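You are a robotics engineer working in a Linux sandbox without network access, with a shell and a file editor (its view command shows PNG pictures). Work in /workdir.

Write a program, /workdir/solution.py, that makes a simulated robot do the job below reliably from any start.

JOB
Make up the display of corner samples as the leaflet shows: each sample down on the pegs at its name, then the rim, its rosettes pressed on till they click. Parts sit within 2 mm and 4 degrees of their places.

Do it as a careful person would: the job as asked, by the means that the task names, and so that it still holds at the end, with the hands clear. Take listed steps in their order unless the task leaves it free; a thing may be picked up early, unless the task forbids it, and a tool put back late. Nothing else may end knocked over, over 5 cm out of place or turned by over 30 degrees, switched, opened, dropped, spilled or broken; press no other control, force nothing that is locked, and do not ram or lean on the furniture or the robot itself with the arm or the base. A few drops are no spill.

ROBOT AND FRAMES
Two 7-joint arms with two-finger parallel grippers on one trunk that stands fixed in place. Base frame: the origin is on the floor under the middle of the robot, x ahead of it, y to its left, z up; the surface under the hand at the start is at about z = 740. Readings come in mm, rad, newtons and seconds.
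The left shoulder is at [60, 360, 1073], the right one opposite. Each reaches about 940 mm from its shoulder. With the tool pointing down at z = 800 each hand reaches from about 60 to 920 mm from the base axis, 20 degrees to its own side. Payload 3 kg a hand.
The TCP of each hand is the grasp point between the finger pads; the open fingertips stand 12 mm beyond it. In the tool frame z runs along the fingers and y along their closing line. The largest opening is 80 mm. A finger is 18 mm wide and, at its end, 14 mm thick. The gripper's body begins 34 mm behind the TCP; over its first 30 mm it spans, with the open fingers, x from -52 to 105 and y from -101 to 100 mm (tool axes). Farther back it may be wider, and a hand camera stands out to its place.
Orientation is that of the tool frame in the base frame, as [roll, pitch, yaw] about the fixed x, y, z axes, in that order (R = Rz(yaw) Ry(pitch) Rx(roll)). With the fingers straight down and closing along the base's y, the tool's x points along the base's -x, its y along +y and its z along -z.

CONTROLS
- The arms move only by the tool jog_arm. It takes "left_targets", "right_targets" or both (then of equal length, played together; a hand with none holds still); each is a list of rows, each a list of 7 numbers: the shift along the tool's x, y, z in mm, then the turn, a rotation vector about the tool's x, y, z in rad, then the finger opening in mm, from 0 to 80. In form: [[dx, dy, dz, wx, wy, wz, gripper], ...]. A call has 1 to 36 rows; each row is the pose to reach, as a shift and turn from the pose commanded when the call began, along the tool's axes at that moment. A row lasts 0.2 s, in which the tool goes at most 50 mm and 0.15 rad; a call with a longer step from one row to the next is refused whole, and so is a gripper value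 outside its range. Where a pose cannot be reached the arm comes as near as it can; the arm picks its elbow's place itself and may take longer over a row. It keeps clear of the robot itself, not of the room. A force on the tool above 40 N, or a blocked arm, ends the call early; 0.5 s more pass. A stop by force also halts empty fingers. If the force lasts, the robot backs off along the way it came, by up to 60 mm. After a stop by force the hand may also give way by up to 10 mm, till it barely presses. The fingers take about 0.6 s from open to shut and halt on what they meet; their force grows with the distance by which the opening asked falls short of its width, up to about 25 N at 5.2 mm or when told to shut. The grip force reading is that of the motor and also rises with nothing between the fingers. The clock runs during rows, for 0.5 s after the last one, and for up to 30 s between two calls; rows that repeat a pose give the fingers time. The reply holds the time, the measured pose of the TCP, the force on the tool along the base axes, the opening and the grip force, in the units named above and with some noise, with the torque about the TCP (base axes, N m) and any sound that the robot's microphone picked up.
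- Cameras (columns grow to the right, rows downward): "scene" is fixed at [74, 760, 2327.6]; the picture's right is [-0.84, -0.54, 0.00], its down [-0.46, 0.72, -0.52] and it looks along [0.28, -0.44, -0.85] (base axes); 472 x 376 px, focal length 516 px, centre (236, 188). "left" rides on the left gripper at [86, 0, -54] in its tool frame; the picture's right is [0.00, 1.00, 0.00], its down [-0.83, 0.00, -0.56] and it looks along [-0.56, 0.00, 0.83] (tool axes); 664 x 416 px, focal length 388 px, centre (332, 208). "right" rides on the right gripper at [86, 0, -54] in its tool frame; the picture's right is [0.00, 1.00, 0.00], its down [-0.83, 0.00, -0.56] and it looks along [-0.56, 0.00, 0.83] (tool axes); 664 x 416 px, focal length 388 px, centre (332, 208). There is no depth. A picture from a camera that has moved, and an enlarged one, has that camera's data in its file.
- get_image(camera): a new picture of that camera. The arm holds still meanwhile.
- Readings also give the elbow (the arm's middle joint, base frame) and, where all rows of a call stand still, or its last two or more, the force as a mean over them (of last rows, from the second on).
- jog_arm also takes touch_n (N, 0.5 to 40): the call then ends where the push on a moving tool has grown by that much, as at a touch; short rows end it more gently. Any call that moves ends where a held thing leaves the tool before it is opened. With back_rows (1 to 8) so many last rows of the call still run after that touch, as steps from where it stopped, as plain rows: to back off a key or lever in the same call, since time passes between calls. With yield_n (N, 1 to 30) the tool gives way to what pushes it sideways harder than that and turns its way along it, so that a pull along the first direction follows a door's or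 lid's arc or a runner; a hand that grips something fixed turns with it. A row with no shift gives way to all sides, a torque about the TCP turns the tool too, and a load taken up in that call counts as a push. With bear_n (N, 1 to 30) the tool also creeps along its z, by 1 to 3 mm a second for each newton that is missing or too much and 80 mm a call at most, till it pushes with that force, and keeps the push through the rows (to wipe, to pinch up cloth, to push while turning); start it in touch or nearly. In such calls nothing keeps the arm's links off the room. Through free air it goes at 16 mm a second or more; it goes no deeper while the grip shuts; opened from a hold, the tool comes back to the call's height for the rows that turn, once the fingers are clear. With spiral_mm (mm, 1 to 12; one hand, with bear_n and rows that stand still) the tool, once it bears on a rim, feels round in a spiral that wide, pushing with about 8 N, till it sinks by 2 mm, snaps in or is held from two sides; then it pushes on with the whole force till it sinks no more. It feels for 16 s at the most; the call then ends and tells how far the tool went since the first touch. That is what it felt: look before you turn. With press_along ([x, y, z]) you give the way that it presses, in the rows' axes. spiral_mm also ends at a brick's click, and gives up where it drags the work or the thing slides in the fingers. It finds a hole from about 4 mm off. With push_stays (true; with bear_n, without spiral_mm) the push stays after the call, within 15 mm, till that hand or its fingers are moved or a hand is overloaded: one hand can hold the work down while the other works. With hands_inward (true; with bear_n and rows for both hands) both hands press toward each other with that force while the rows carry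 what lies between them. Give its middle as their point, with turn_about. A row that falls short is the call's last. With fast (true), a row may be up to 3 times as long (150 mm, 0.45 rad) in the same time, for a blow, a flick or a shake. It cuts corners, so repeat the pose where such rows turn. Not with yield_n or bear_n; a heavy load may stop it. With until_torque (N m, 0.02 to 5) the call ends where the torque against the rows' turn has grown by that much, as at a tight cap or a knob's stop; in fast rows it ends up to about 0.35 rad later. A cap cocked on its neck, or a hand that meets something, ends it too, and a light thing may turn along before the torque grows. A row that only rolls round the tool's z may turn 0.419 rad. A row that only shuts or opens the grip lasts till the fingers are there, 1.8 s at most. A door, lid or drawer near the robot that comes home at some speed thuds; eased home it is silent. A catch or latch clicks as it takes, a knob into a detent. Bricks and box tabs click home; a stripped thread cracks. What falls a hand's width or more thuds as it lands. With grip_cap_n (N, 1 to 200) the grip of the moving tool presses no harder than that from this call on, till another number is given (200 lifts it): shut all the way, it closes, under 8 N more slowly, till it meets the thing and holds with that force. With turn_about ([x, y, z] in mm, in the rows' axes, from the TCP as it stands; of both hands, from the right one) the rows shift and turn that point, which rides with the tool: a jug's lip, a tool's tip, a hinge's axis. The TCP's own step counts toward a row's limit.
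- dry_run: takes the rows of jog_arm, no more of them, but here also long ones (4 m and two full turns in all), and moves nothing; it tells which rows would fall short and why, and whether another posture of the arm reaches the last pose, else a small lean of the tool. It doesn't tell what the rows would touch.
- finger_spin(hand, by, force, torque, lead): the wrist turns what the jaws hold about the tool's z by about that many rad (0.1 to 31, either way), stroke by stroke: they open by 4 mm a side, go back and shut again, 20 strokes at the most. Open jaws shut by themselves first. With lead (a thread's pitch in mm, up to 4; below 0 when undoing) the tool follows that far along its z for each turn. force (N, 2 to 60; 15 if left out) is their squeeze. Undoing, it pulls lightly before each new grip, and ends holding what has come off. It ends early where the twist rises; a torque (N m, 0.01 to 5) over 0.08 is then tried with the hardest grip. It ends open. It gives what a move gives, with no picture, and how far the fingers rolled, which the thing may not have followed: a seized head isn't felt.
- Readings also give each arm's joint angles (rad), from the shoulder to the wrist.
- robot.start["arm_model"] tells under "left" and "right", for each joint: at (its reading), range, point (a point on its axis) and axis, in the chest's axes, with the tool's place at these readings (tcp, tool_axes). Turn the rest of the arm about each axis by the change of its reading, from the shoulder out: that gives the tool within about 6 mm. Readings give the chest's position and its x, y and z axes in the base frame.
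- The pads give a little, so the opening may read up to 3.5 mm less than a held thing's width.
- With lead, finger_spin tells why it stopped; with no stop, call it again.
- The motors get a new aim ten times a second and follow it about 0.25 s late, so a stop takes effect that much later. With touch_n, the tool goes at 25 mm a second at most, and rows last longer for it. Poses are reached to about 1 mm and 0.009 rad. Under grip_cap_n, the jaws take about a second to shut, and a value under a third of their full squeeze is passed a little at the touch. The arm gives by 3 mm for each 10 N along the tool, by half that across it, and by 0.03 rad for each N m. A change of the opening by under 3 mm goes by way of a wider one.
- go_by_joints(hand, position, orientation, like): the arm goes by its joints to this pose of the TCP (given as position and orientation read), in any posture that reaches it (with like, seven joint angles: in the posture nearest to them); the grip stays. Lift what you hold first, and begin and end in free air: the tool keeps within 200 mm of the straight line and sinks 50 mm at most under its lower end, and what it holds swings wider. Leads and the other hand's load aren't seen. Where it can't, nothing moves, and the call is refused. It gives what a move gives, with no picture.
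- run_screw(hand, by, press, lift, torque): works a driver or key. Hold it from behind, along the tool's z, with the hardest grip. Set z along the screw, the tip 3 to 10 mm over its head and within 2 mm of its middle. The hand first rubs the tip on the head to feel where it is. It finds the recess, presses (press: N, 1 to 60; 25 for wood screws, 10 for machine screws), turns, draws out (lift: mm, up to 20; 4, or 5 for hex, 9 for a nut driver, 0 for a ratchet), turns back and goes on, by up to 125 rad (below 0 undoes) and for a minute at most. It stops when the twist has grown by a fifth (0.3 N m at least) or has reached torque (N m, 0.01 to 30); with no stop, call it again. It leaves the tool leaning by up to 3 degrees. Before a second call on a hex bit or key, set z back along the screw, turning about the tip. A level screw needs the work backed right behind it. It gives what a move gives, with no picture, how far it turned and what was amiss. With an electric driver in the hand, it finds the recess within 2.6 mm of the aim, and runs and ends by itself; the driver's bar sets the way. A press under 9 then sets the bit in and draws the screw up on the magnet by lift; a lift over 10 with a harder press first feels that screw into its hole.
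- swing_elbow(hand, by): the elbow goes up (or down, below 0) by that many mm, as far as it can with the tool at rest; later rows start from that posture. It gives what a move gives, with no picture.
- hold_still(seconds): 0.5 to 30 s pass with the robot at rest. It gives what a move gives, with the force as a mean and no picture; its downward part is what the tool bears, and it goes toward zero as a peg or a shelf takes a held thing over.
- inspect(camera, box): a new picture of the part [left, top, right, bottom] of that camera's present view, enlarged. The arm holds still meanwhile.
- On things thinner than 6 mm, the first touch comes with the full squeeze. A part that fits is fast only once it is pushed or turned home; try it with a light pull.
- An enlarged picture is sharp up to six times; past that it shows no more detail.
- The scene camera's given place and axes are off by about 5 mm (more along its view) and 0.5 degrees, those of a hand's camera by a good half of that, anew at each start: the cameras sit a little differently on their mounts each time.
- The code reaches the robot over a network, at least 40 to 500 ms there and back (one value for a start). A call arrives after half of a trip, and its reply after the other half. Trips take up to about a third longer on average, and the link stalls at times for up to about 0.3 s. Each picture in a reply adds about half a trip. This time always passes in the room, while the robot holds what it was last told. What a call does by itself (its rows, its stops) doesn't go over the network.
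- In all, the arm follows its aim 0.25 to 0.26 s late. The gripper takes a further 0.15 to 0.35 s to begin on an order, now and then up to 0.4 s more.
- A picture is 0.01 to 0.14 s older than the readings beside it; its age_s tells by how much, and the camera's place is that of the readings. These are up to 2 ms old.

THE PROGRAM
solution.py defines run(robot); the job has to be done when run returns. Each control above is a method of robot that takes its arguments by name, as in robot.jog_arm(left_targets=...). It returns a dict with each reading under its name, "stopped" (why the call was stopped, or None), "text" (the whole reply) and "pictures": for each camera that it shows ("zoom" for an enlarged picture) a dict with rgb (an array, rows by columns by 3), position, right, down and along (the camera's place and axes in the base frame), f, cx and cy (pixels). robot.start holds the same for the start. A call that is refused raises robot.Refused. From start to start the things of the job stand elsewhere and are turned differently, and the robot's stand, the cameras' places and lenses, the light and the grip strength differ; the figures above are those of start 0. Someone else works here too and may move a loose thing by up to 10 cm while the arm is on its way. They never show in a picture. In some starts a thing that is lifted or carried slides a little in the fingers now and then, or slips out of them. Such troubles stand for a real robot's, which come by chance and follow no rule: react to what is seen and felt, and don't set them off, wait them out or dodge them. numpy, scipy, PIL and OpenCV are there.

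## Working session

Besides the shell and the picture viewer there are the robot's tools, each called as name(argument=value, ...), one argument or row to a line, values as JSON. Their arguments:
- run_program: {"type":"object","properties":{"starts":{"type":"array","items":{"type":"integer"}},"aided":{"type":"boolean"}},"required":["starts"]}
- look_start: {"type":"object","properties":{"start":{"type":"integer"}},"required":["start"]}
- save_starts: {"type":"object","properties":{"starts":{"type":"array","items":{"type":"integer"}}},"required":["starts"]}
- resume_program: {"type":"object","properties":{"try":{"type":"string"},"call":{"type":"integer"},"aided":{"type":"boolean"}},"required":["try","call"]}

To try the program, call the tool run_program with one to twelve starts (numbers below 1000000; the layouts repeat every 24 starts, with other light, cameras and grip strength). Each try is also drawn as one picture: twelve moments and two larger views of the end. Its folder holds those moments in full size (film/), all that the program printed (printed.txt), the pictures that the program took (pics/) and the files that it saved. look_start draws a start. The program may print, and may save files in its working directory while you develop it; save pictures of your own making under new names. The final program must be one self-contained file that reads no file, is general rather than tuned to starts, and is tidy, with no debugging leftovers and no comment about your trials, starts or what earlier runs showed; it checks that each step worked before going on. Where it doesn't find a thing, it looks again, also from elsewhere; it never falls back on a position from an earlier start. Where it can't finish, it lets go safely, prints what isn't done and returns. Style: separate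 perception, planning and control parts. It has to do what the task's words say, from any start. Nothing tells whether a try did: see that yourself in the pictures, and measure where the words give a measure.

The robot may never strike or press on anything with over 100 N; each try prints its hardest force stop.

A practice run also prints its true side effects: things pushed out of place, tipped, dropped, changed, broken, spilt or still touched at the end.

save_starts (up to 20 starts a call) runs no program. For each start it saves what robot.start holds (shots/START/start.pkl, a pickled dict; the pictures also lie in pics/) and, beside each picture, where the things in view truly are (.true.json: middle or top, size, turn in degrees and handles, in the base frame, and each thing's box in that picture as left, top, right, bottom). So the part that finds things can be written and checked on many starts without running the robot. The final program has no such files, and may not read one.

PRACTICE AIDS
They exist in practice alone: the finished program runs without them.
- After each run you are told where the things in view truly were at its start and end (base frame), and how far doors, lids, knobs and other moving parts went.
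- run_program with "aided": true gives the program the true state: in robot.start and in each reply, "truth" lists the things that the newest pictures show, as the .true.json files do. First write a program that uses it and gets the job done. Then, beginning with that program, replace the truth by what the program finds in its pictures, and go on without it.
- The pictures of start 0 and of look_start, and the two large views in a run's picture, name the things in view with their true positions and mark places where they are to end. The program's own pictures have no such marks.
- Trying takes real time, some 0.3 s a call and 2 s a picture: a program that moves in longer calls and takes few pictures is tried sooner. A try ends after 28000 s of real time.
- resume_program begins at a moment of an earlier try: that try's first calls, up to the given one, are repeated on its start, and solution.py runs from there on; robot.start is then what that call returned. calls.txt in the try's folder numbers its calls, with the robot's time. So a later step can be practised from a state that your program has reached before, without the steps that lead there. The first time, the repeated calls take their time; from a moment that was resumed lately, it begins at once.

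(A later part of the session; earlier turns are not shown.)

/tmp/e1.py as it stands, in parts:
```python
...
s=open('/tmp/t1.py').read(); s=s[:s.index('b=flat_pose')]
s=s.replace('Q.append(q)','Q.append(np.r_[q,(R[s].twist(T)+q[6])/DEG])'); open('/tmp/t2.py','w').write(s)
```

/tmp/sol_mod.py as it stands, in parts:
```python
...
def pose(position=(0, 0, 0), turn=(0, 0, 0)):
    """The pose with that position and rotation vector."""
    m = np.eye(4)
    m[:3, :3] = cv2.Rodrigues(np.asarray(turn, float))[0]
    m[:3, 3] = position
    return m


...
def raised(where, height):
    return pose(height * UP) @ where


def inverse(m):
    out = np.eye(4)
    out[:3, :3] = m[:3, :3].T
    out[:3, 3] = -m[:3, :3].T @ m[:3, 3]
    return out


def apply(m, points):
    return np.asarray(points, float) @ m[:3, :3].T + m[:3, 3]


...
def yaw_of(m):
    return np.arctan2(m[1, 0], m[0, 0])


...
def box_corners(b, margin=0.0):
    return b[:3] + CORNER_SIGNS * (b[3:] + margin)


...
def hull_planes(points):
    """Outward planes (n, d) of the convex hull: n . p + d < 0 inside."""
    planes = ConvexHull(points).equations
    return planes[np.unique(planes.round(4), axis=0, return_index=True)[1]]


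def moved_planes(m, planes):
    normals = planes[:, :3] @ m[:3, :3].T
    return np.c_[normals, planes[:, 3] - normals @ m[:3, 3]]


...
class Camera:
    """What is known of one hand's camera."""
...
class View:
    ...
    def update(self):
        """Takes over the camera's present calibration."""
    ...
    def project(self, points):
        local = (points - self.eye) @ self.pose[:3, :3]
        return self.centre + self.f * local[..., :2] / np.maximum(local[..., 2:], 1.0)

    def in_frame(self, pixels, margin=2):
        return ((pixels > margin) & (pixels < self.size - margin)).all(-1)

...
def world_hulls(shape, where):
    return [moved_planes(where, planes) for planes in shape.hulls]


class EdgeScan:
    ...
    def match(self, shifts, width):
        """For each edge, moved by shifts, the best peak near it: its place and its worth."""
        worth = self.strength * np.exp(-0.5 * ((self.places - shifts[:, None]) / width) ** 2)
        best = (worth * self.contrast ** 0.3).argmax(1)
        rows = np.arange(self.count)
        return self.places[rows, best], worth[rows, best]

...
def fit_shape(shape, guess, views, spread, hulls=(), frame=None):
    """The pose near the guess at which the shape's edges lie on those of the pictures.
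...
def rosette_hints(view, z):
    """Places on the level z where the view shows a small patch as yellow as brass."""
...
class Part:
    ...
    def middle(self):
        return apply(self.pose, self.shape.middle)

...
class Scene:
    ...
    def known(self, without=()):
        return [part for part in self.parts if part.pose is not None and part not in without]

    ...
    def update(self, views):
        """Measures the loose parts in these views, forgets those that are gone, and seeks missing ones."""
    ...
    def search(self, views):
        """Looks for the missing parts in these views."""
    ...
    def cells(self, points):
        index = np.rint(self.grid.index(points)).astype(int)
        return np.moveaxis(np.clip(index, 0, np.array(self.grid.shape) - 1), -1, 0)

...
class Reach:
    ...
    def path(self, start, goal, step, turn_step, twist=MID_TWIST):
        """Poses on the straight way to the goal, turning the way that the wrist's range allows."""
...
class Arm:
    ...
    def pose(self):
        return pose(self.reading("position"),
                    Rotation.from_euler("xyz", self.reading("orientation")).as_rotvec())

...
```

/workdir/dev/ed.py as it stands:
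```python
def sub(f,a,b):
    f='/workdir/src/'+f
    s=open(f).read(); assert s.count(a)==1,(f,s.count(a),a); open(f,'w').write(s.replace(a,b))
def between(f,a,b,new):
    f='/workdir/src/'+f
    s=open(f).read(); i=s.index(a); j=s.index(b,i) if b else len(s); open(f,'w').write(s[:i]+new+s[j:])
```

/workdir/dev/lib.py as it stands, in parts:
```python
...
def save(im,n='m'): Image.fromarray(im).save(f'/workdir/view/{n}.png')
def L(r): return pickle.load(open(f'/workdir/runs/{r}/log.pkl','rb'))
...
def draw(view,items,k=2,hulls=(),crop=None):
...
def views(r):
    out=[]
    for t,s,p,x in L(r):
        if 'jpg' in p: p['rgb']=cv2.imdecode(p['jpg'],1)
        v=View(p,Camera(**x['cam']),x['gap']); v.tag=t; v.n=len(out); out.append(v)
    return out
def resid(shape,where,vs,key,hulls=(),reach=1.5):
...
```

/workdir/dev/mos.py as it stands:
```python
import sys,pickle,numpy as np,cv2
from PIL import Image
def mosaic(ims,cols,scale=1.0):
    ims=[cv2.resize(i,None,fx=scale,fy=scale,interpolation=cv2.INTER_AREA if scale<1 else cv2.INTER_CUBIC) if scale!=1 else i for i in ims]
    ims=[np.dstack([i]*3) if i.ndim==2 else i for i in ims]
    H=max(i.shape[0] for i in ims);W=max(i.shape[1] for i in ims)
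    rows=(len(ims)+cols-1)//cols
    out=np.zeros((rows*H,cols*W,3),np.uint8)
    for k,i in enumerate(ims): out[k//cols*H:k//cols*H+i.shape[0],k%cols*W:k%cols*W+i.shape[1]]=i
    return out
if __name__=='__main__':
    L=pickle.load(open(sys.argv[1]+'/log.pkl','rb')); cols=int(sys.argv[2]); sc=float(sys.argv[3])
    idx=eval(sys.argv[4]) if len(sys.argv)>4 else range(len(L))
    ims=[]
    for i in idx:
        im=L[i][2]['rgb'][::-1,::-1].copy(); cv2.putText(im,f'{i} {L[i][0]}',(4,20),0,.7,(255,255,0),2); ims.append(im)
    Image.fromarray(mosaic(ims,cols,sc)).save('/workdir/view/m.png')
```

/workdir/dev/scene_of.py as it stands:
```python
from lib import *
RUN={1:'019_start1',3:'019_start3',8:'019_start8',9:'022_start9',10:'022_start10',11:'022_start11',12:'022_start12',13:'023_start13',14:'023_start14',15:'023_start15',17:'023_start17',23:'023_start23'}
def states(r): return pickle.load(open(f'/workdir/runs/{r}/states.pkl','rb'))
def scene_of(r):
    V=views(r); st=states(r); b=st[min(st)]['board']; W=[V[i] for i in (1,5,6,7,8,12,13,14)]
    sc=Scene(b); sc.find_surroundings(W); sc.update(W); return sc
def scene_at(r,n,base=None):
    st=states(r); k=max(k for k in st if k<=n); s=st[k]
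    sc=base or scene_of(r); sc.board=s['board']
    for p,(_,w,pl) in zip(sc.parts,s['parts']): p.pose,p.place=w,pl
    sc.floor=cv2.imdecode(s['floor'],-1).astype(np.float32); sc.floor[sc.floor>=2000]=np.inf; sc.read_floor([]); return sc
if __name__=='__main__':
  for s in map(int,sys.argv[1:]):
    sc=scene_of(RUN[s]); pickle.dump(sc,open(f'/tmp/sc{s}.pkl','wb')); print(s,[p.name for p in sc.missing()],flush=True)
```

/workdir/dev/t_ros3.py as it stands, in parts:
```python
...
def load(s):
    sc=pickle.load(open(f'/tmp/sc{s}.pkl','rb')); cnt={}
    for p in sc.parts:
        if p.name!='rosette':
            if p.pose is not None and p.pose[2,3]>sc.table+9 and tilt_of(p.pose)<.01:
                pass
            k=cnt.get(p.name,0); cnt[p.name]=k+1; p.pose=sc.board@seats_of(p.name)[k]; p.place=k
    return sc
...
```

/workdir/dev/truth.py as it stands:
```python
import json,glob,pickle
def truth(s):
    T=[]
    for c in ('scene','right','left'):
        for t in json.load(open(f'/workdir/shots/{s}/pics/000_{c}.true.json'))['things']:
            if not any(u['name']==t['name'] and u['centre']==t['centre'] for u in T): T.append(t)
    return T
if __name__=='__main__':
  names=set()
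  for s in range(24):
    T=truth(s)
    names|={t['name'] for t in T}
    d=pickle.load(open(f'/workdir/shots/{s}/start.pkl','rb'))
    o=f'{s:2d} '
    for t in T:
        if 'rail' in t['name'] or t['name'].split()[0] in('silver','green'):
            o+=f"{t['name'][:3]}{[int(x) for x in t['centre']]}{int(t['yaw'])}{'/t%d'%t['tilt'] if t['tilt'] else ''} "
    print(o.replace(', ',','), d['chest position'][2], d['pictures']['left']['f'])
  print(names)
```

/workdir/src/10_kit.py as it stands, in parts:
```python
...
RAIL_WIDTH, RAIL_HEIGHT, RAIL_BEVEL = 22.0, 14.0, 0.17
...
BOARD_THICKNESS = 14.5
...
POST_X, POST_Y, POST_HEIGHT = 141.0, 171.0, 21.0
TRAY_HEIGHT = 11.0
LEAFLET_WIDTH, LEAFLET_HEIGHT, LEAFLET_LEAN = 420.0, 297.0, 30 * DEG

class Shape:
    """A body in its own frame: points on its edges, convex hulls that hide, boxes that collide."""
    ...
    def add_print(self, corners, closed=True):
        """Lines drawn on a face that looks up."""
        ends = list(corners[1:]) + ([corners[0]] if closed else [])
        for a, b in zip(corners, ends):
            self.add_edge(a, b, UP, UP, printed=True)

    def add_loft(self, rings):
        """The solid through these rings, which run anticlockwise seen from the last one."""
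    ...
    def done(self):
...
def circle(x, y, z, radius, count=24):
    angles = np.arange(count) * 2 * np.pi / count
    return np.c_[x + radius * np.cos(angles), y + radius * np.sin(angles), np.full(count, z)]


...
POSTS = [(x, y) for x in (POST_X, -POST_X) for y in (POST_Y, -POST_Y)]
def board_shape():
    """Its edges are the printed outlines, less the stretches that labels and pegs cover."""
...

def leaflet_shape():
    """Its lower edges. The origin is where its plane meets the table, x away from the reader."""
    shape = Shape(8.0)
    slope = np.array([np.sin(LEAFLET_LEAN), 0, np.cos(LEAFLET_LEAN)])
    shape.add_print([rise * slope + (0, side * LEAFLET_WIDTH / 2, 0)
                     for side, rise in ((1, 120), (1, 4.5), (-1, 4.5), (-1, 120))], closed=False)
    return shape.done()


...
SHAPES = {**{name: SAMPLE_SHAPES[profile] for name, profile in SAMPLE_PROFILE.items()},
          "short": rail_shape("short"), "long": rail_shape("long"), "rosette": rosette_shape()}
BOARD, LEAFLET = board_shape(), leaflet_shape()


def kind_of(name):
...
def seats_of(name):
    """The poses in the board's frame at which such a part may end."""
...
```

```bash
cd /workdir/dev; cat > t_v.py <<'E'
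from lib import *
V=views(sys.argv[1]); ims=[]
for k in sys.argv[2:]:
    v=V[int(k)]; im=cv2.resize(np.clip(v.rgb,0,255).astype(np.uint8),(664,416))[::-1,::-1].copy(); cv2.putText(im,k,(5,20),0,.6,(255,255,0),2); ims.append(im)
while len(ims)%2: ims.append(ims[0]*0)
save(np.vstack([np.hstack(ims[i:i+2]) for i in range(0,len(ims),2)]))
E
python3 t_v.py 022_start10 107 108 116 121; grep -n -E "MOVE (long|short)|inhand" ../runs/022_start10/trace.txt | sed -n 20,34p | sed -E 's/ +/ /g' | cut -c1-150
```

```text
104:[343] MOVE short left [670.8 307.3 751.1] y175.9 t0.0 spot [0. 0.] lean 0 open 38 c0.0 spare100 -> 0 [655.3 54.9 754.6] y-0.0 t0.0 t 743.2
106:[349] inhand True d [0. 0.1 0.3] r [-0.0, 0.16, 0.03] [0.97, 0.97] pic 68
111:[364] MOVE short left [684.4 391.9 740.1] y174.5 t0.0 spot [0. 0.] lean 0 open 38 c0.0 spare100 -> None [455.2 -71. 740.1] y-90.0 t0.0 t 778.6
113:[370] inhand True d [ 0. -0. 0.3] r [-0.0, 0.17, 0.08] [0.97, 0.97] pic 74
116:[382] MOVE short right [455.5 -70.7 740.1] y-89.9 t0.0 spot [-65.5 0. ] lean 0 open 38 c0.9 spare89 -> 1 [ 655.2 -287.1 754.6] y-0.0 t0.0 t 815.1
118:[388] inhand True d [-0. 0.1 -0.2] r [0.02, 0.5, -0.28] [0.9, 0.55] pic 78
123:[405] MOVE long right [ 660.5 -502.1 751.1] y0.8 t0.0 spot [20.5 0. ] lean 0 open 38 c0.1 spare100 -> 1 [ 514.2 -116. 754.6] y90.0 t0.0 t 857.2
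125:[411] inhand True d [ 0. 0.1 -0.1] r [-0.0, -0.0, -0.14] [0.97, 0.97] pic 84
127:[417] inhand True d [ 0. -0. -0.] r [0.0, -0.09, -0.01] [0.97, 0.97] pic 85
132:[436] MOVE long right [ 591.4 -584.6 747.5] y168.7 t8.1 spot [0. 0.] lean 8 open 38 c0.0 spare80 -> None [ 440.2 -326. 740.1] y90.0 t0.0 t 919.5
134:[443] inhand True d [ 0. 0.1 -0.3] r [-0.0, -0.09, 0.04] [0.98, 0.98] pic 91
137:[454] MOVE long right [ 440.2 -326.5 740.1] y90.4 t0.0 spot [-24.9 0. ] lean 0 open 38 c0.1 spare54 -> 0 [ 796.2 -116.1 754.6] y90.0 t0.0 t 957.7
139:[460] inhand True d [ 0. 0.2 -0.2] r [-0.0, -0.03, -0.11] [0.97, 0.97] pic 95
146:[482] inhand True d [0.7 0.1 0. ] r [-0.0, -0.0, -0.0] [0.81, 0.88] pic 101
155:[501] inhand True d [ 0.4 -0.1 0. ] r [-0.0, 0.0, -0.0] [0.85, 0.83] pic 106
```

View /workdir/view/m.png

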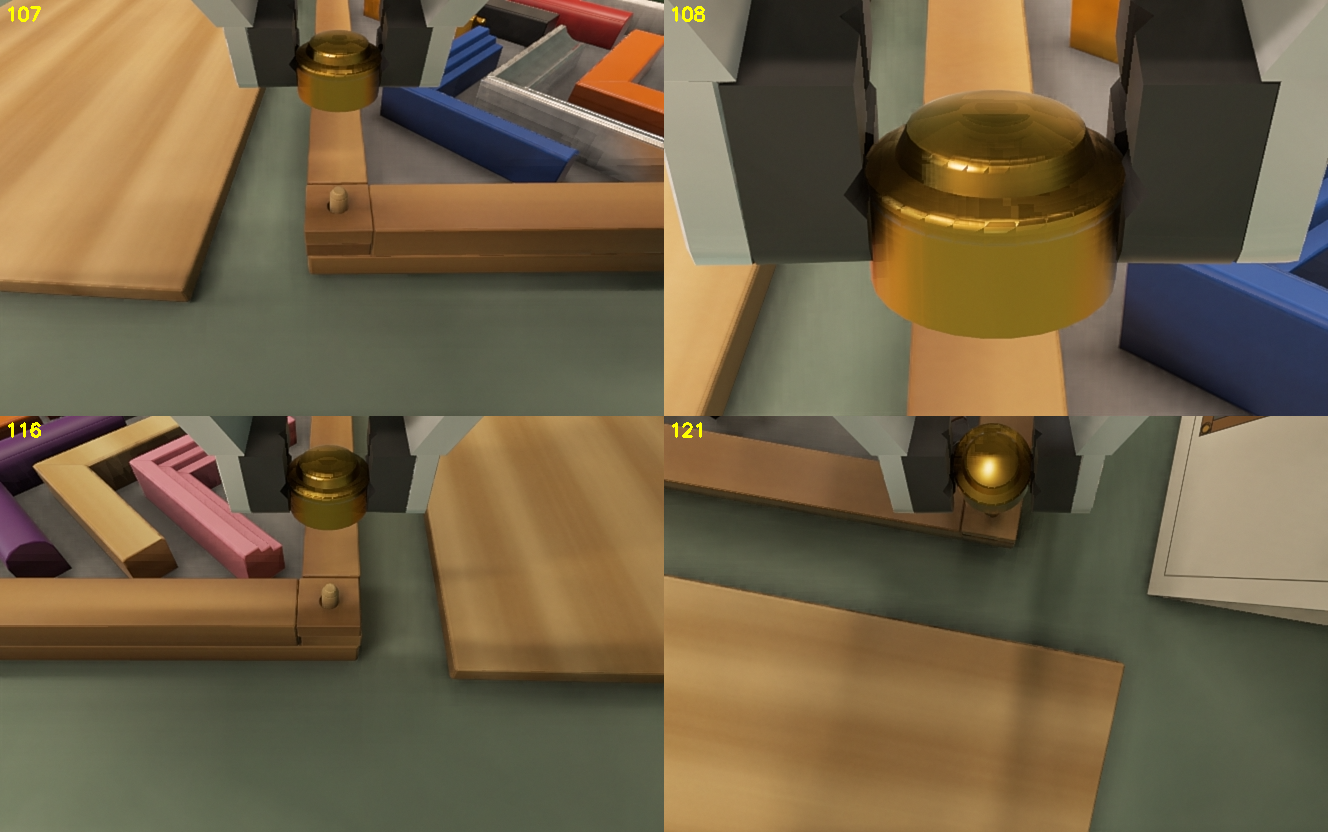

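```bash
cd /workdir/dev; cp -r ../src /tmp/src_bak1; cat > /tmp/e.py <<'E'
import sys; sys.path.insert(0,'/workdir/dev')
from ed import *
sub('10_kit.py','''def leaflet_shape():''','''def slab_shape():
    """The edges of the board itself, and its four posts."""
    shape = Shape(3.0)
    corners = BOARD.boxes[0, 3:5] * [(1, 1), (-1, 1), (-1, -1), (1, -1)]
    shape.add_loft([np.c_[corners, np.full(4, z)] for z in (-BOARD_THICKNESS, 0)])
    for x, y in POSTS:
        shape.add_loft([circle(x, y, z, r, 12) for r, z in POST_PROFILE])
    shape.hulls = [hull_planes(box_corners(BOARD.boxes[0]))]
    return shape.done()


def assembly(members):
    """One shape made of several, each given with its pose."""
    shape = Shape(0)
    for member, where in members:
        rows = np.array(member.edge_rows)
        turned = (rows[:, 3:12].reshape(-1, 3, 3) @ where[:3, :3].T).reshape(-1, 9)
        shape.edge_rows += np.c_[apply(where, rows[:, :3]), turned, rows[:, 12:]].tolist()
        shape.hulls += [moved_planes(where, planes) for planes in member.hulls]
    return shape.done()


def leaflet_shape():''')
sub('10_kit.py','''BOARD, LEAFLET = board_shape(), leaflet_shape()
''','''BOARD, LEAFLET = board_shape(), leaflet_shape()
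SLAB = slab_shape()
''')
sub('10_kit.py','''TRAY_HEIGHT = 11.0
''','''POST_PROFILE = [(3.0, 0), (3.0, POST_HEIGHT - 1.3), (1.9, POST_HEIGHT)]
TRAY_HEIGHT = 11.0
''')
E
python3 /tmp/e.py; cat > t_trk.py <<'E'
from scene_of import *
import re
r=sys.argv[1]; V=views(r); st=states(r); board=st[min(st)]['board']; out=[]
for line in open(f'/workdir/runs/{r}/trace.txt'):
    m=re.search(r'MOVE (\w+) .*-> (\w+) ',line)
    if m: name,place=m[1],m[2]
    m=re.match(r'\[(\d+)\] +inhand.*pic (\d+)',line)
    if not m or place=='None': continue
    n,k=int(m[1]),int(m[2])-(name=='rosette'); v=V[k]; s=st[max(q for q in st if q<=n)]
    seat=board@seats_of(name)[int(place)]; point=apply(seat,SHAPES[name].middle)
    t0=time.time()
    mem=[(SHAPES[a],seats_of(a)[p]) for a,w,p in s['parts'] if p is not None and v.in_frame(v.project(apply(w,SHAPES[a].skin)),-30).any()]
    held=world_hulls(SHAPES[name],raised(seat,42))
    o=[]
    for members in ([(BOARD,np.eye(4)),(SLAB,np.eye(4))]+mem,):
        sh=assembly(members)
        f=fit_shape(sh,board,[v],[3,3,0,0,0,0.008],held,frame=pose(point))
        d=apply(f.pose@inverse(board),point)-point
        o.append(f'{d[:2].round(1)} {(yaw_of(f.pose)-yaw_of(board))*1000:.1f} q{f.quality:.2f} s{f.seen:.0f}')
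    print(k,name[:5],*o,f'{time.time()-t0:.1f}s',end=' | ')
    if str(k) in sys.argv[2:]: out.append(draw(v,[(sh,f.pose)],k=1,hulls=held))
print()
if out: save(np.vstack([np.hstack(out[i:i+2]) for i in range(0,len(out),2)]))
E
export OMP_NUM_THREADS=1; python3 t_trk.py 022_start10 68 84 107 116; python3 t_trk.py 022_start11
```

```text
18 gold [-1.4  1.9] 0.5 q0.66 s486 0.0s | 27 black [ 0.5 -0.2] -1.5 q0.62 s772 0.0s | 34 red [-0.8  1.2] 1.6 q0.71 s695 0.0s | 39 white [-1.  1.] 1.8 q0.66 s770 0.1s | 42 green [-1.1  1.3] 0.3 q0.69 s651 0.0s | 45 walnu [-0.8  1. ] 0.7 q0.77 s575 0.0s | 48 blue [ 0.4 -0.1] 0.8 q0.65 s804 0.1s | 51 silve [ 0.5 -0.2] -0.9 q0.73 s1343 0.1s | 54 orang [ 0.7 -0.5] -3.4 q0.71 s724 0.1s | 57 plum [ 0.6 -0.7] 2.5 q0.62 s1398 0.2s | 60 pine [-0.1 -0.2] 0.3 q0.61 s1343 0.1s | 63 pink [0.2 0.4] -2.5 q0.69 s1072 0.1s | 68 short [0.6 0. ] -0.7 q0.78 s981 0.1s | 78 short [0.4 0. ] 1.2 q0.69 s1120 0.1s | 84 long [-0.7  0.2] -1.6 q0.64 s1188 0.1s | 85 long [-0.3 -0.4] 0.3 q0.62 s1220 0.1s | 95 long [ 0.5 -0.4] 0.3 q0.71 s1182 0.1s | 100 roset [-0.   0.3] 1.3 q0.68 s1156 0.1s | 105 roset [-0.7 -0.2] 3.4 q0.58 s1961 0.3s | 107 roset [-0.8  0. ] 3.3 q0.58 s1976 0.2s | 116 roset [-0.1 -0.1] 4.2 q0.61 s1575 0.1s | 121 roset [-0.4  1.2] 9.1 q0.60 s643 0.0s | 123 roset [-0.2  1.2] 9.0 q0.61 s619 0.0s | 
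18 gold [-1.4  1.5] 1.6 q0.64 s514 0.0s | 27 black [ 0.4 -0.4] -1.5 q0.74 s815 0.1s | 34 red [-1.8  2.5] 0.9 q0.75 s594 0.1s | 39 white [ 0.2 -0.1] -0.2 q0.68 s741 0.1s | 42 green [-1.  1.] 1.1 q0.73 s675 0.0s | 45 walnu [-0.9  1. ] 2.5 q0.78 s618 0.0s | 48 blue [ 0.4 -0.6] 2.1 q0.67 s847 0.1s | 51 silve [0.3 0.2] 0.1 q0.73 s1337 0.1s | 54 orang [ 0.1 -0.5] 2.6 q0.70 s1443 0.2s | 57 plum [-0.   0.5] -2.0 q0.67 s1383 0.1s | 58 plum [-0.3  1. ] -2.7 q0.65 s1367 0.1s | 61 pine [-0.4  0.6] -2.4 q0.69 s1522 0.1s | 64 pink [-0.4  0.4] -1.6 q0.69 s1168 0.1s | 65 pink [-0.2  0.5] -1.8 q0.70 s1128 0.1s | 66 pink [-0.7  0.5] -1.6 q0.68 s1153 0.1s | 67 pink [0. 0.] 0.0 q0.00 s0 0.0s | 69 pink [-0.3  0.2] -1.3 q0.68 s1206 0.1s | 74 short [0.5 0.7] -2.4 q0.69 s1155 0.1s | 84 short [-0.1 -0.1] 0.6 q0.75 s1263 0.1s | 95 long [0.  0.5] -0.3 q0.75 s1175 0.1s | 101 long [1.4 0.4] 4.5 q0.73 s1653 0.2s | 108 roset [-0.5  0.8] -0.3 q0.72 s484 0.0s | 113 roset [-0.2  0.3] 3.1 q0.59 s1320 0.1s | 115 roset [-0.1  0.3] 2.6 q0.61 s1259 0.1s | 120 roset [-2.5  1. ] 3.1 q0.73 s746 0.1s | 122 roset [-3.6  1.9] 4.2 q0.71 s759 0.1s | 124 roset [-2.7  2.4] 1.8 q0.44 s3673 0.8s | 
```

View /workdir/view/m.png

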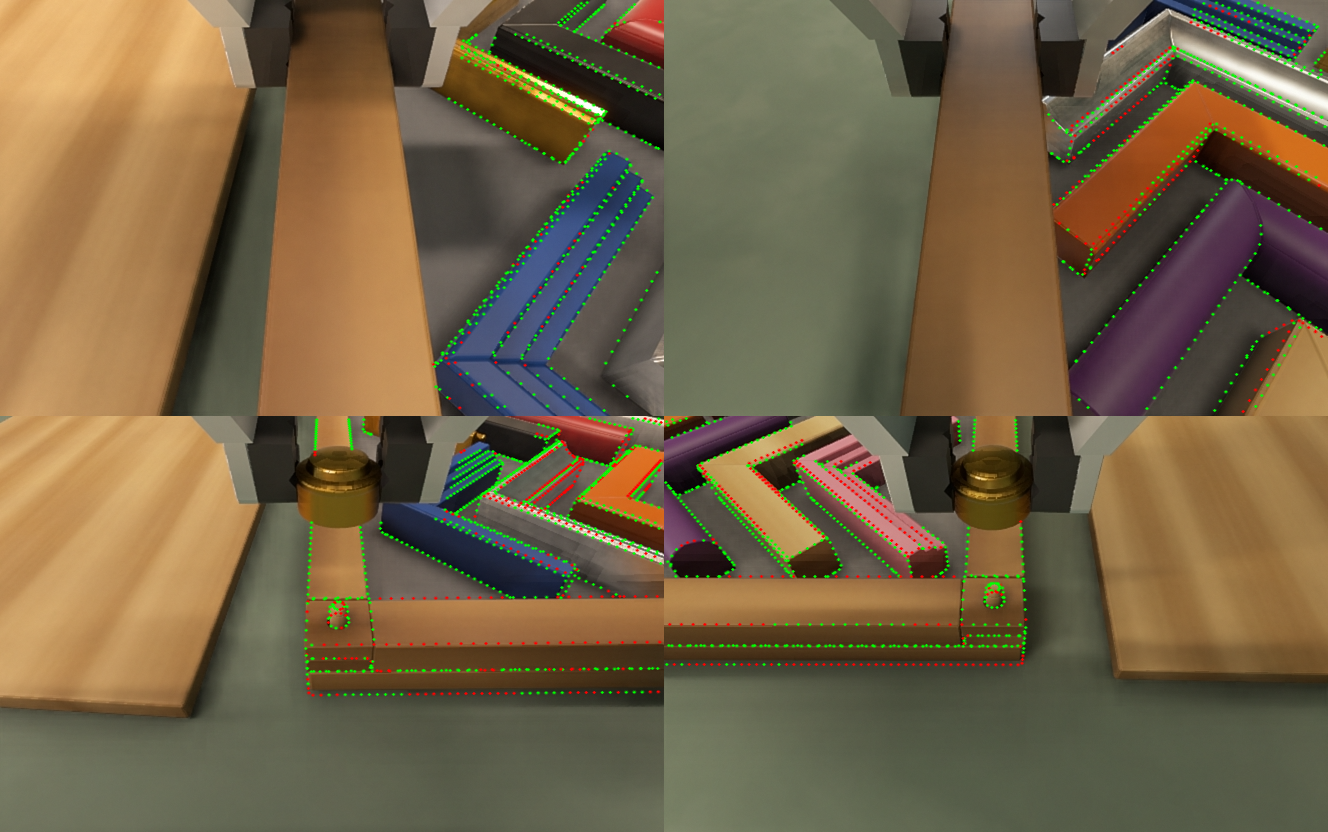

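```bash
cd /workdir/dev; cat > t_slab.py <<'E'
from scene_of import *
for r in ('022_start10','022_start12'):
    V=views(r); st=states(r); s=st[min(st)]; board=s['board']
    for v in V[:15]: v.camera=Camera(**s['cams'][L(r)[v.n][1]]) if 0 else v.camera
    LG=L(r)
    for v in V[:15]: v.camera=Camera(**s['cams'][LG[v.n][1]]); v.update()
    def key(q,t,o):
        if max(abs(q[0])-151,abs(q[1])-181)>0: return f"slab z{q[2]:.0f} {'x' if abs(t[1])>.9 else 'y' if abs(t[0])>.9 else 'v'} {'out' if o else 'in'}" if abs(t[2])<.5 else 'slab vert'
        return f"post {'v' if abs(t[2])>.9 else 'z%.0f'%q[2]} {'out' if o else 'in'}"
    resid(SLAB,board,[V[i] for i in (2,3,4,9,10,11)]+V[15:40:3]*0,key,reach=3); print()
im=draw(V[4],[(SLAB,board)],k=3); save(im[:, :][300:1100,:1900])
E
python3 t_slab.py
```

```text
    post v out 29 0.0 0.22
    post z0 out 31 0.21 0.18
    post z20 out 2 -0.14 0.08
    post z21 in 2 0.24 0.19
    slab z0 x out 442 -0.62 0.16
    slab z0 y out 187 -0.62 0.1

    post v out 34 0.02 0.27
    post z0 out 42 0.11 0.22
    post z20 out 3 -0.07 0.32
    post z21 in 7 -0.43 0.38
    post z21 out 4 -0.16 0.07
    slab z0 x out 544 -0.68 0.15
    slab z0 y out 130 -0.63 0.15
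```

View /workdir/view/m.png

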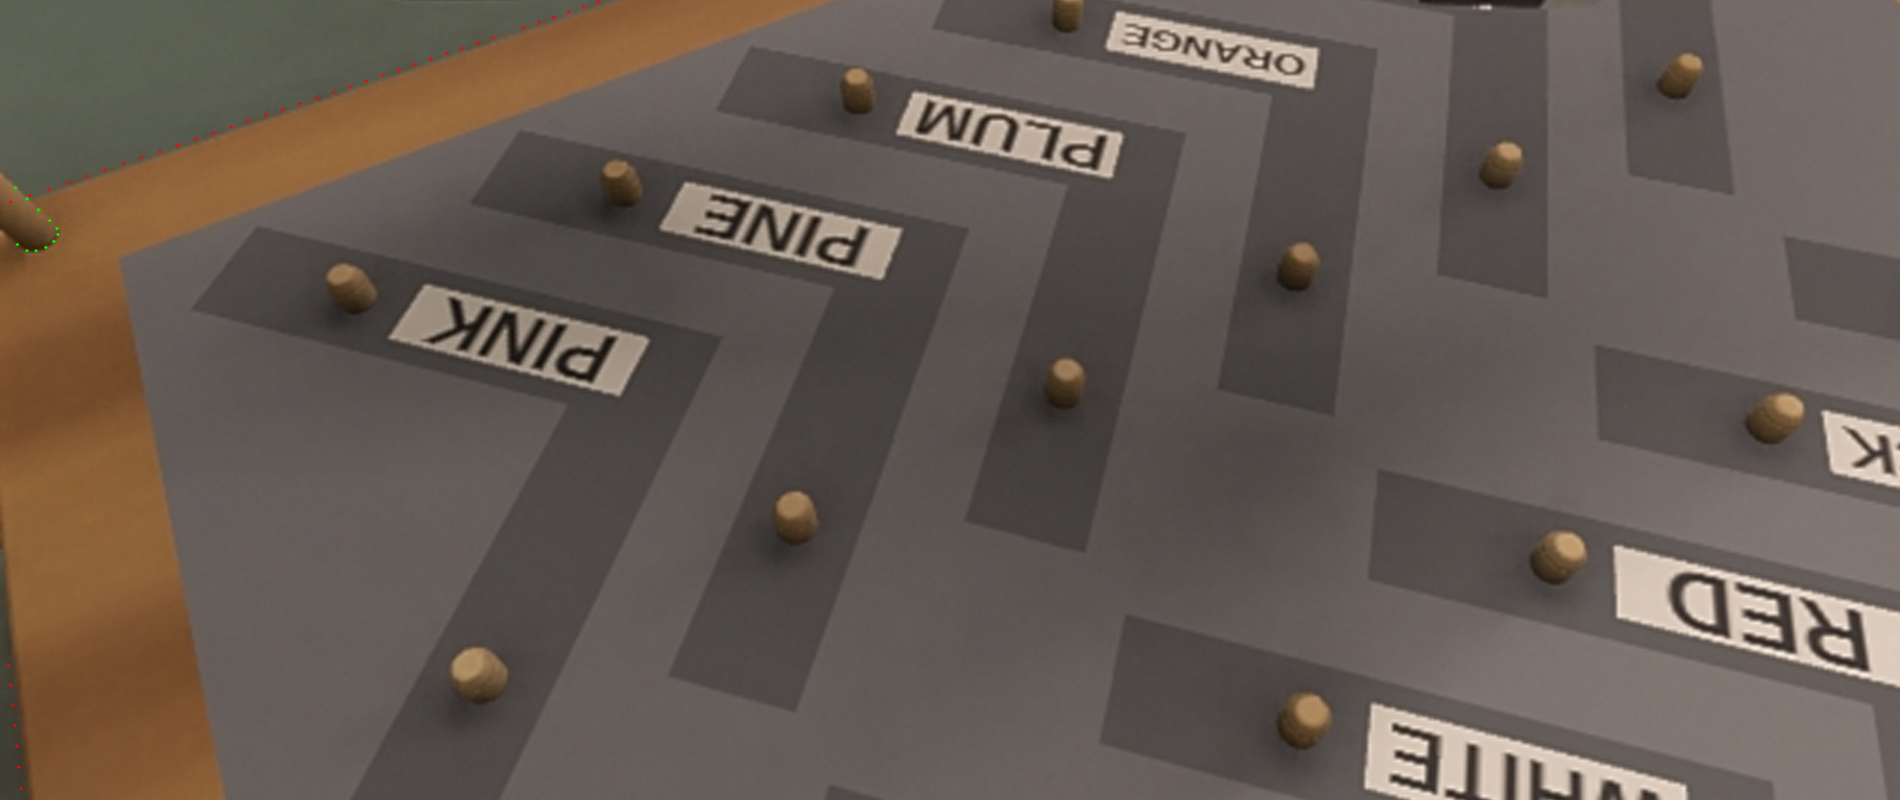

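```bash
cd /workdir/dev; cat > /tmp/e.py <<'E'
import sys; sys.path.insert(0,'/workdir/dev')
from ed import *
between('10_kit.py','def slab_shape():','def assembly','''def slab_shape():
    """The upper edges of the board and of its felt, and its posts and pegs."""
    shape = Shape(3.0)
    for inset, z in ((0.4, -0.5), (RAIL_WIDTH, 0)):
        corners = (BOARD.boxes[0, 3:5] - inset) * [(1, 1), (-1, 1), (-1, -1), (1, -1)]
        shape.add_print(np.c_[corners, np.full(4, z)])
    for x, y, _, radius, _, half in BOARD.boxes[1:]:
        shape.add_loft([circle(x, y, 2 * half - drop, radius - inset, 12)
                        for drop, inset in ((2 * half, 0), (2, 0), (0, 1.3))])
    return shape.done()


''')
sub('10_kit.py','''POST_PROFILE = [(3.0, 0), (3.0, POST_HEIGHT - 1.3), (1.9, POST_HEIGHT)]
''','')
E
python3 /tmp/e.py; sed -i 's/        if max(abs(q\[0\])-151.*/        if max(abs(q[0])-129,abs(q[1])-159)>0 and q[2]<.1 and o==0 and min(abs(abs(q[0])-141),abs(abs(q[1])-171))>5: return f"slab z{q[2]:.1f} {abs(t[1])>.9}"/; /^im=/d' t_slab.py; python3 t_slab.py;  python3 t_trk.py 022_start10 18 27 34 39; python3 t_trk.py 022_start11
```

```text
    post v out 435 -0.09 0.2
    post z-0 in 13 -0.13 0.16
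    post z0 out 647 -0.12 0.16
    post z19 out 1 0.16 0.0
    post z20 out 1 0.18 0.0
    post z21 in 2 0.39 0.2
    post z5 out 437 -0.09 0.25
    post z6 out 120 0.11 0.12
    post z7 in 706 0.33 0.38
    post z7 out 190 0.12 0.13
    slab z-0.5 False 278 -0.03 0.11
    slab z-0.5 True 665 -0.11 0.21
    slab z0.0 False 466 0.02 0.15
    slab z0.0 True 672 0.07 0.15

    post v out 447 -0.13 0.21
    post z-0 in 22 -0.11 0.12
    post z0 out 663 -0.16 0.19
    post z19 out 2 -0.1 0.17
    post z20 out 2 0.12 0.27
    post z21 in 6 -0.25 0.51
    post z21 out 4 -0.02 0.05
    post z5 out 429 -0.08 0.24
    post z6 out 124 0.11 0.14
    post z7 in 688 0.34 0.41
    post z7 out 196 0.15 0.15
    slab z-0.5 False 242 -0.08 0.18
    slab z-0.5 True 666 -0.08 0.14
    slab z0.0 False 471 -0.02 0.2
    slab z0.0 True 655 0.09 0.15

18 gold [-0.2  0.7] 0.2 q0.73 s690 0.1s | 27 black [ 0.4 -0.2] -2.7 q0.70 s1078 0.1s | 34 red [0.1 0.2] 1.3 q0.78 s812 0.1s | 39 white [-0.2  0.1] 0.1 q0.75 s868 0.1s | 42 green [0.  0.1] 0.1 q0.75 s672 0.1s | 45 walnu [0.1 0. ] 1.3 q0.81 s557 0.1s | 48 blue [0.1 0.4] -1.8 q0.74 s958 0.1s | 51 silve [ 0.5 -0.1] -1.9 q0.75 s1451 0.2s | 54 orang [ 0.3 -0.4] -2.1 q0.76 s841 0.1s | 57 plum [ 0.5 -0.6] 1.8 q0.66 s1470 0.2s | 60 pine [-0.1  0.1] -1.2 q0.65 s1380 0.1s | 63 pink [0.2 0.1] -0.9 q0.74 s1065 0.1s | 68 short [0.6 0. ] -0.7 q0.78 s981 0.1s | 78 short [0.3 0. ] 1.1 q0.70 s1156 0.1s | 84 long [-0.7  0.2] -1.6 q0.64 s1188 0.1s | 85 long [-0.3 -0.4] 0.3 q0.62 s1220 0.1s | 95 long [ 0.5 -0.4] 0.3 q0.71 s1182 0.1s | 100 roset [-0.   0.3] 1.5 q0.70 s1133 0.1s | 105 roset [-0.7 -0.1] 3.3 q0.60 s1815 0.3s | 107 roset [-0.8  0. ] 3.3 q0.60 s1830 0.3s | 116 roset [-1.  -0.2] 1.5 q0.66 s1441 0.1s | 121 roset [-0.3  0.3] 0.8 q0.72 s399 0.0s | 123 roset [-0.3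  0.2] 0.6 q0.72 s381 0.0s | 
18 gold [-0.1  0.5] 0.6 q0.79 s719 0.1s | 27 black [ 0.2 -0.4] -1.6 q0.78 s1134 0.1s | 34 red [-0.3  0.9] 0.6 q0.77 s722 0.1s | 39 white [ 0.  -0.3] -0.9 q0.80 s963 0.1s | 42 green [ 0.1 -0.1] 1.8 q0.78 s703 0.1s | 45 walnu [0.1 0.1] 3.1 q0.82 s609 0.1s | 48 blue [ 0.2 -0. ] -0.2 q0.77 s1030 0.1s | 51 silve [0.3 0.2] -0.5 q0.75 s1467 0.2s | 54 orang [-0.  -0.4] 1.7 q0.72 s1571 0.2s | 57 plum [0.  0.3] -0.7 q0.67 s1476 0.2s | 58 plum [-0.2  0.8] -1.4 q0.68 s1462 0.2s | 61 pine [-0.4  0.6] -2.1 q0.76 s1547 0.1s | 64 pink [-0.4  0.4] -1.6 q0.75 s1166 0.1s | 65 pink [-0.2  0.4] -1.6 q0.77 s1124 0.1s | 66 pink [-0.7  0.5] -2.1 q0.74 s1144 0.1s | 67 pink [0. 0.] 0.0 q0.00 s0 0.0s | 69 pink [-0.3  0.2] -1.2 q0.75 s1203 0.1s | 74 short [0.5 0.7] -2.4 q0.69 s1155 0.1s | 84 short [-0.  -0.1] 0.6 q0.76 s1302 0.1s | 95 long [0.  0.5] -0.3 q0.75 s1175 0.1s | 101 long [1.4 0.4] 4.4 q0.73 s1686 0.2s | 108 roset [-0.5  0.8] 0.3 q0.72 s265 0.0s | 113 roset [-0.4  0.2] 3.1 q0.56 s1159 0.1s | 115 roset [-0.3  0.2] 2.8 q0.59 s1094 0.1s | 120 roset [-2.4  1. ] 3.2 q0.70 s794 0.1s | 122 roset [-3.3  1.8] 5.6 q0.69 s806 0.1s | 124 roset [-4.9  2.7] 3.2 q0.47 s3301 0.8s | 
```

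View /workdir/view/m.png

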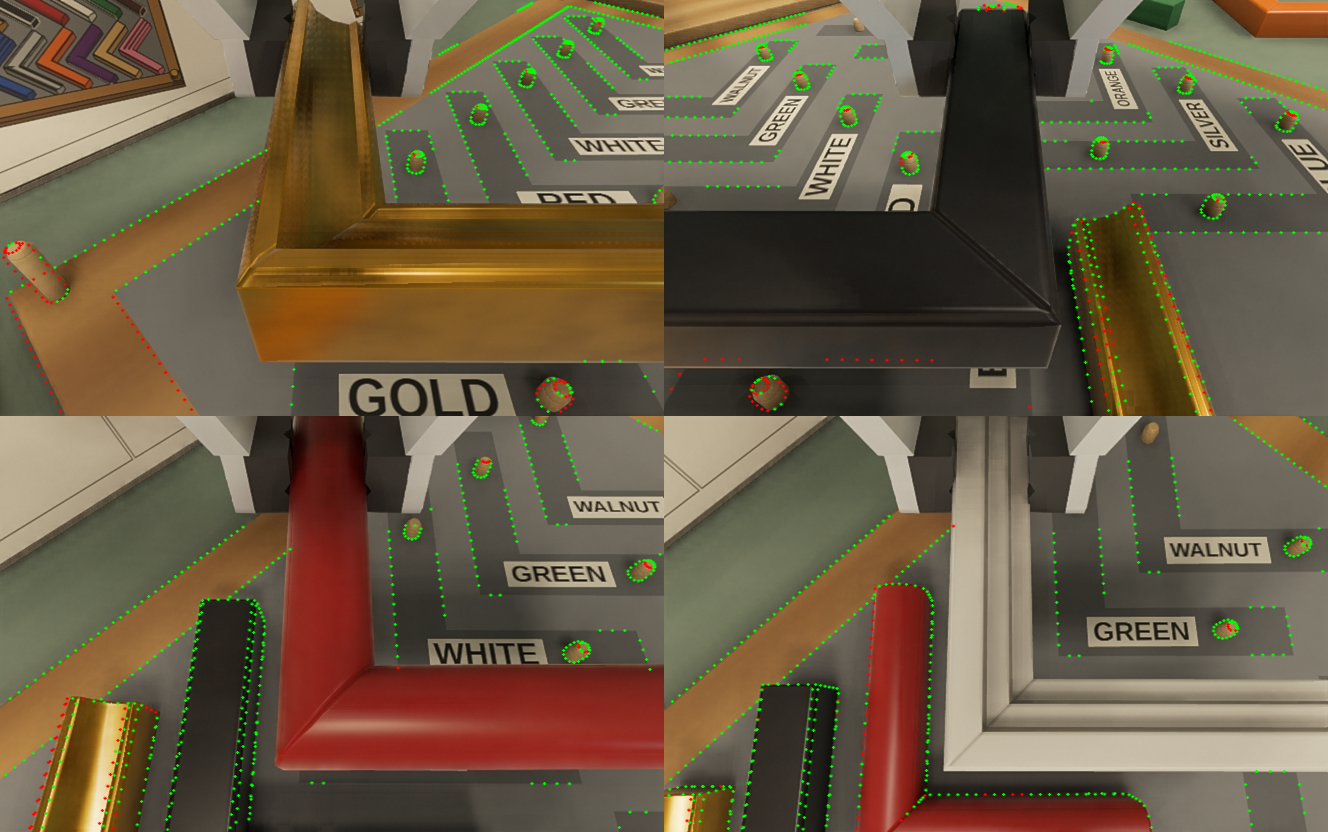

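```bash
cd /workdir/dev; grep -h -E "heard" ../runs/022_start{9,10,11,12}/trace.txt | sed -E 's/.*(\[[0-9]+\]).*heard.: .(\w+).*/\1\2/' | tr '\n' ' '; cat > t_tilt.py <<'E'
from scene_of import *
ims=[]
for s,r in ((1,'019_start1'),(22,'009_start22')):
    sc=pickle.load(open(f'/tmp/sc{s}.pkl','rb')); print(s,[p.middle.round() for p in sc.known() if p.name=='rosette'])
V=views('019_start1'); print(len(V))
sc=pickle.load(open(f'/tmp/sc1.pkl','rb'))
for v in V:
    H=[(round(float(a),2),w[:2,3].round()) for a,_,w in rosette_hints(v,sc.table+18) if w[0,3]>780 and all(np.linalg.norm(w[:2,3]-p.middle[:2])>15 for p in sc.known() if p.name=='rosette') and sc.fixed[tuple(sc.cells(w[:3,3]))]<1 and a>.5]
    if H: print(v.n,round(v.eye[2]-740),H)
E
python3 t_tilt.py; sed -n 1,30p t_scene.py
```

```text
[506]snap [508]pop [514]snap [516]pop [521]snap [523]pop [547]snap [577]pop [486]snap [503]snap [505]pop [513]snap [549]snap [580]snap [556]snap [586]snap [493]snap [514]snap [516]pop [521]snap [523]pop [530]snap [553]snap [576]snap [578]pop [583]snap [585]pop [591]snap 1 [array([ 880., -313.,  746.]), array([ 922., -391.,  746.]), array([851., 169., 746.])]
22 [array([810., 379., 757.]), array([ 889., -223.,  746.]), array([892., 293., 746.])]
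114
0 405 [(0.63, array([810., 268.]))]
8 429 [(0.92, array([830., 367.]))]
13 409 [(0.88, array([830., 372.]))]
14 296 [(0.92, array([830., 370.]))]
18 304 [(0.88, array([830., 375.]))]
19 267 [(0.7, array([791.,  42.])), (0.9, array([831., 374.]))]
21 303 [(0.82, array([791., -40.])), (0.91, array([831., 160.]))]
25 297 [(0.87, array([ 867., -330.]))]
28 297 [(0.62, array([ 786., -105.]))]
31 304 [(0.53, array([814., 215.]))]
32 303 [(0.91, array([830., 369.]))]
33 268 [(0.66, array([800., 114.])), (0.94, array([830., 368.]))]
41 296 [(0.93, array([ 867., -302.]))]
45 303 [(0.59, array([807., 203.]))]
46 304 [(0.89, array([829., 373.]))]
47 268 [(0.92, array([829., 369.]))]
77 215 [(0.92, array([836., 176.]))]
91 109 [(0.63, array([ 793., -259.]))]
104 297 [(0.88, array([ 866., -329.]))]
107 298 [(0.69, array([ 789., -106.]))]
from t_hint import *
def report(sc,s):
    T=[tpose(t) for t in truth(s)]; o=[]
    for p in sc.parts:
        if p.pose is None: o.append(f'{p.name}:MISSING'); continue
        c=[u for n,u in T if n==p.name]
        if p.name=='rosette': o.append('ros%s%s'%(np.rint(p.pose[:3,3]).astype(int),'t%d'%(tilt_of(p.pose)/DEG) if tilt_of(p.pose)>.01 else '')); continue
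        if not c: continue
        d=min((p.middle-apply(u,p.shape.middle) for u in c),key=np.linalg.norm)
        if np.linalg.norm(d)>1.5 or tilt_of(p.pose)>.01: o.append(f'{p.name}{d} t{tilt_of(p.pose)/DEG:.0f}')
    return " ".join(o)+" worst %.1f"%max(p.cost for p in sc.known())
def hmap(sc):
    h=np.clip((sc.heights()-sc.table)*5,0,255).astype(np.uint8); im=cv2.applyColorMap(h,cv2.COLORMAP_TURBO)[...,::-1].copy(); im[~np.isfinite(sc.floor)]//=2
    return im[::-1,::-1]
if __name__=='__main__':
  for s in map(int,sys.argv[1:]):
    V=sviews(s); W=[V[i] for i in (0,4,5,6,7,11,12,13)]; t0=time.time()
    sc=Scene(C[s][1]); sc.find_surroundings(W); t1=time.time(); sc.search(W); t2=time.time(); sc.read_floor(W)
    print(s,round(t1-t0),round(t2-t1),round(time.time()-t2),'leaf',(inverse(sc.board)@sc.leaflet)[:2,3],round(yaw_of(sc.leaflet)/DEG,1),'wall',[(round(r,3),round((w[1,3]-sc.board[1,3])),round(yaw_of(w)/DEG,1)) for r,w in sc.walls],report(sc,s),flush=True)
    pickle.dump(sc,open(f'/tmp/sc{s}.pkl','wb'))
```

```bash
cd /workdir/dev; cat > t_tilt.py <<'E'
from scene_of import *
V=views('019_start1'); ims=[]
for k,p in ((8,(830,370)),(14,(830,370)),(19,(830,370)),(33,(830,370)),(47,(830,370)),(21,(831,160)),(25,(867,-330)),(77,(836,176))):
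    v=V[k]; c=v.project(np.array([*p,752.]))
    im=cv2.getRectSubPix(np.clip(v.rgb,0,255).astype(np.uint8),(64,64),tuple(map(float,c))); ims.append(cv2.resize(im,(320,320),interpolation=cv2.INTER_CUBIC)[::-1,::-1])
save(np.vstack([np.hstack(ims[:4]),np.hstack(ims[4:])]))
E
python3 t_tilt.py
```

```text
(no output)
```

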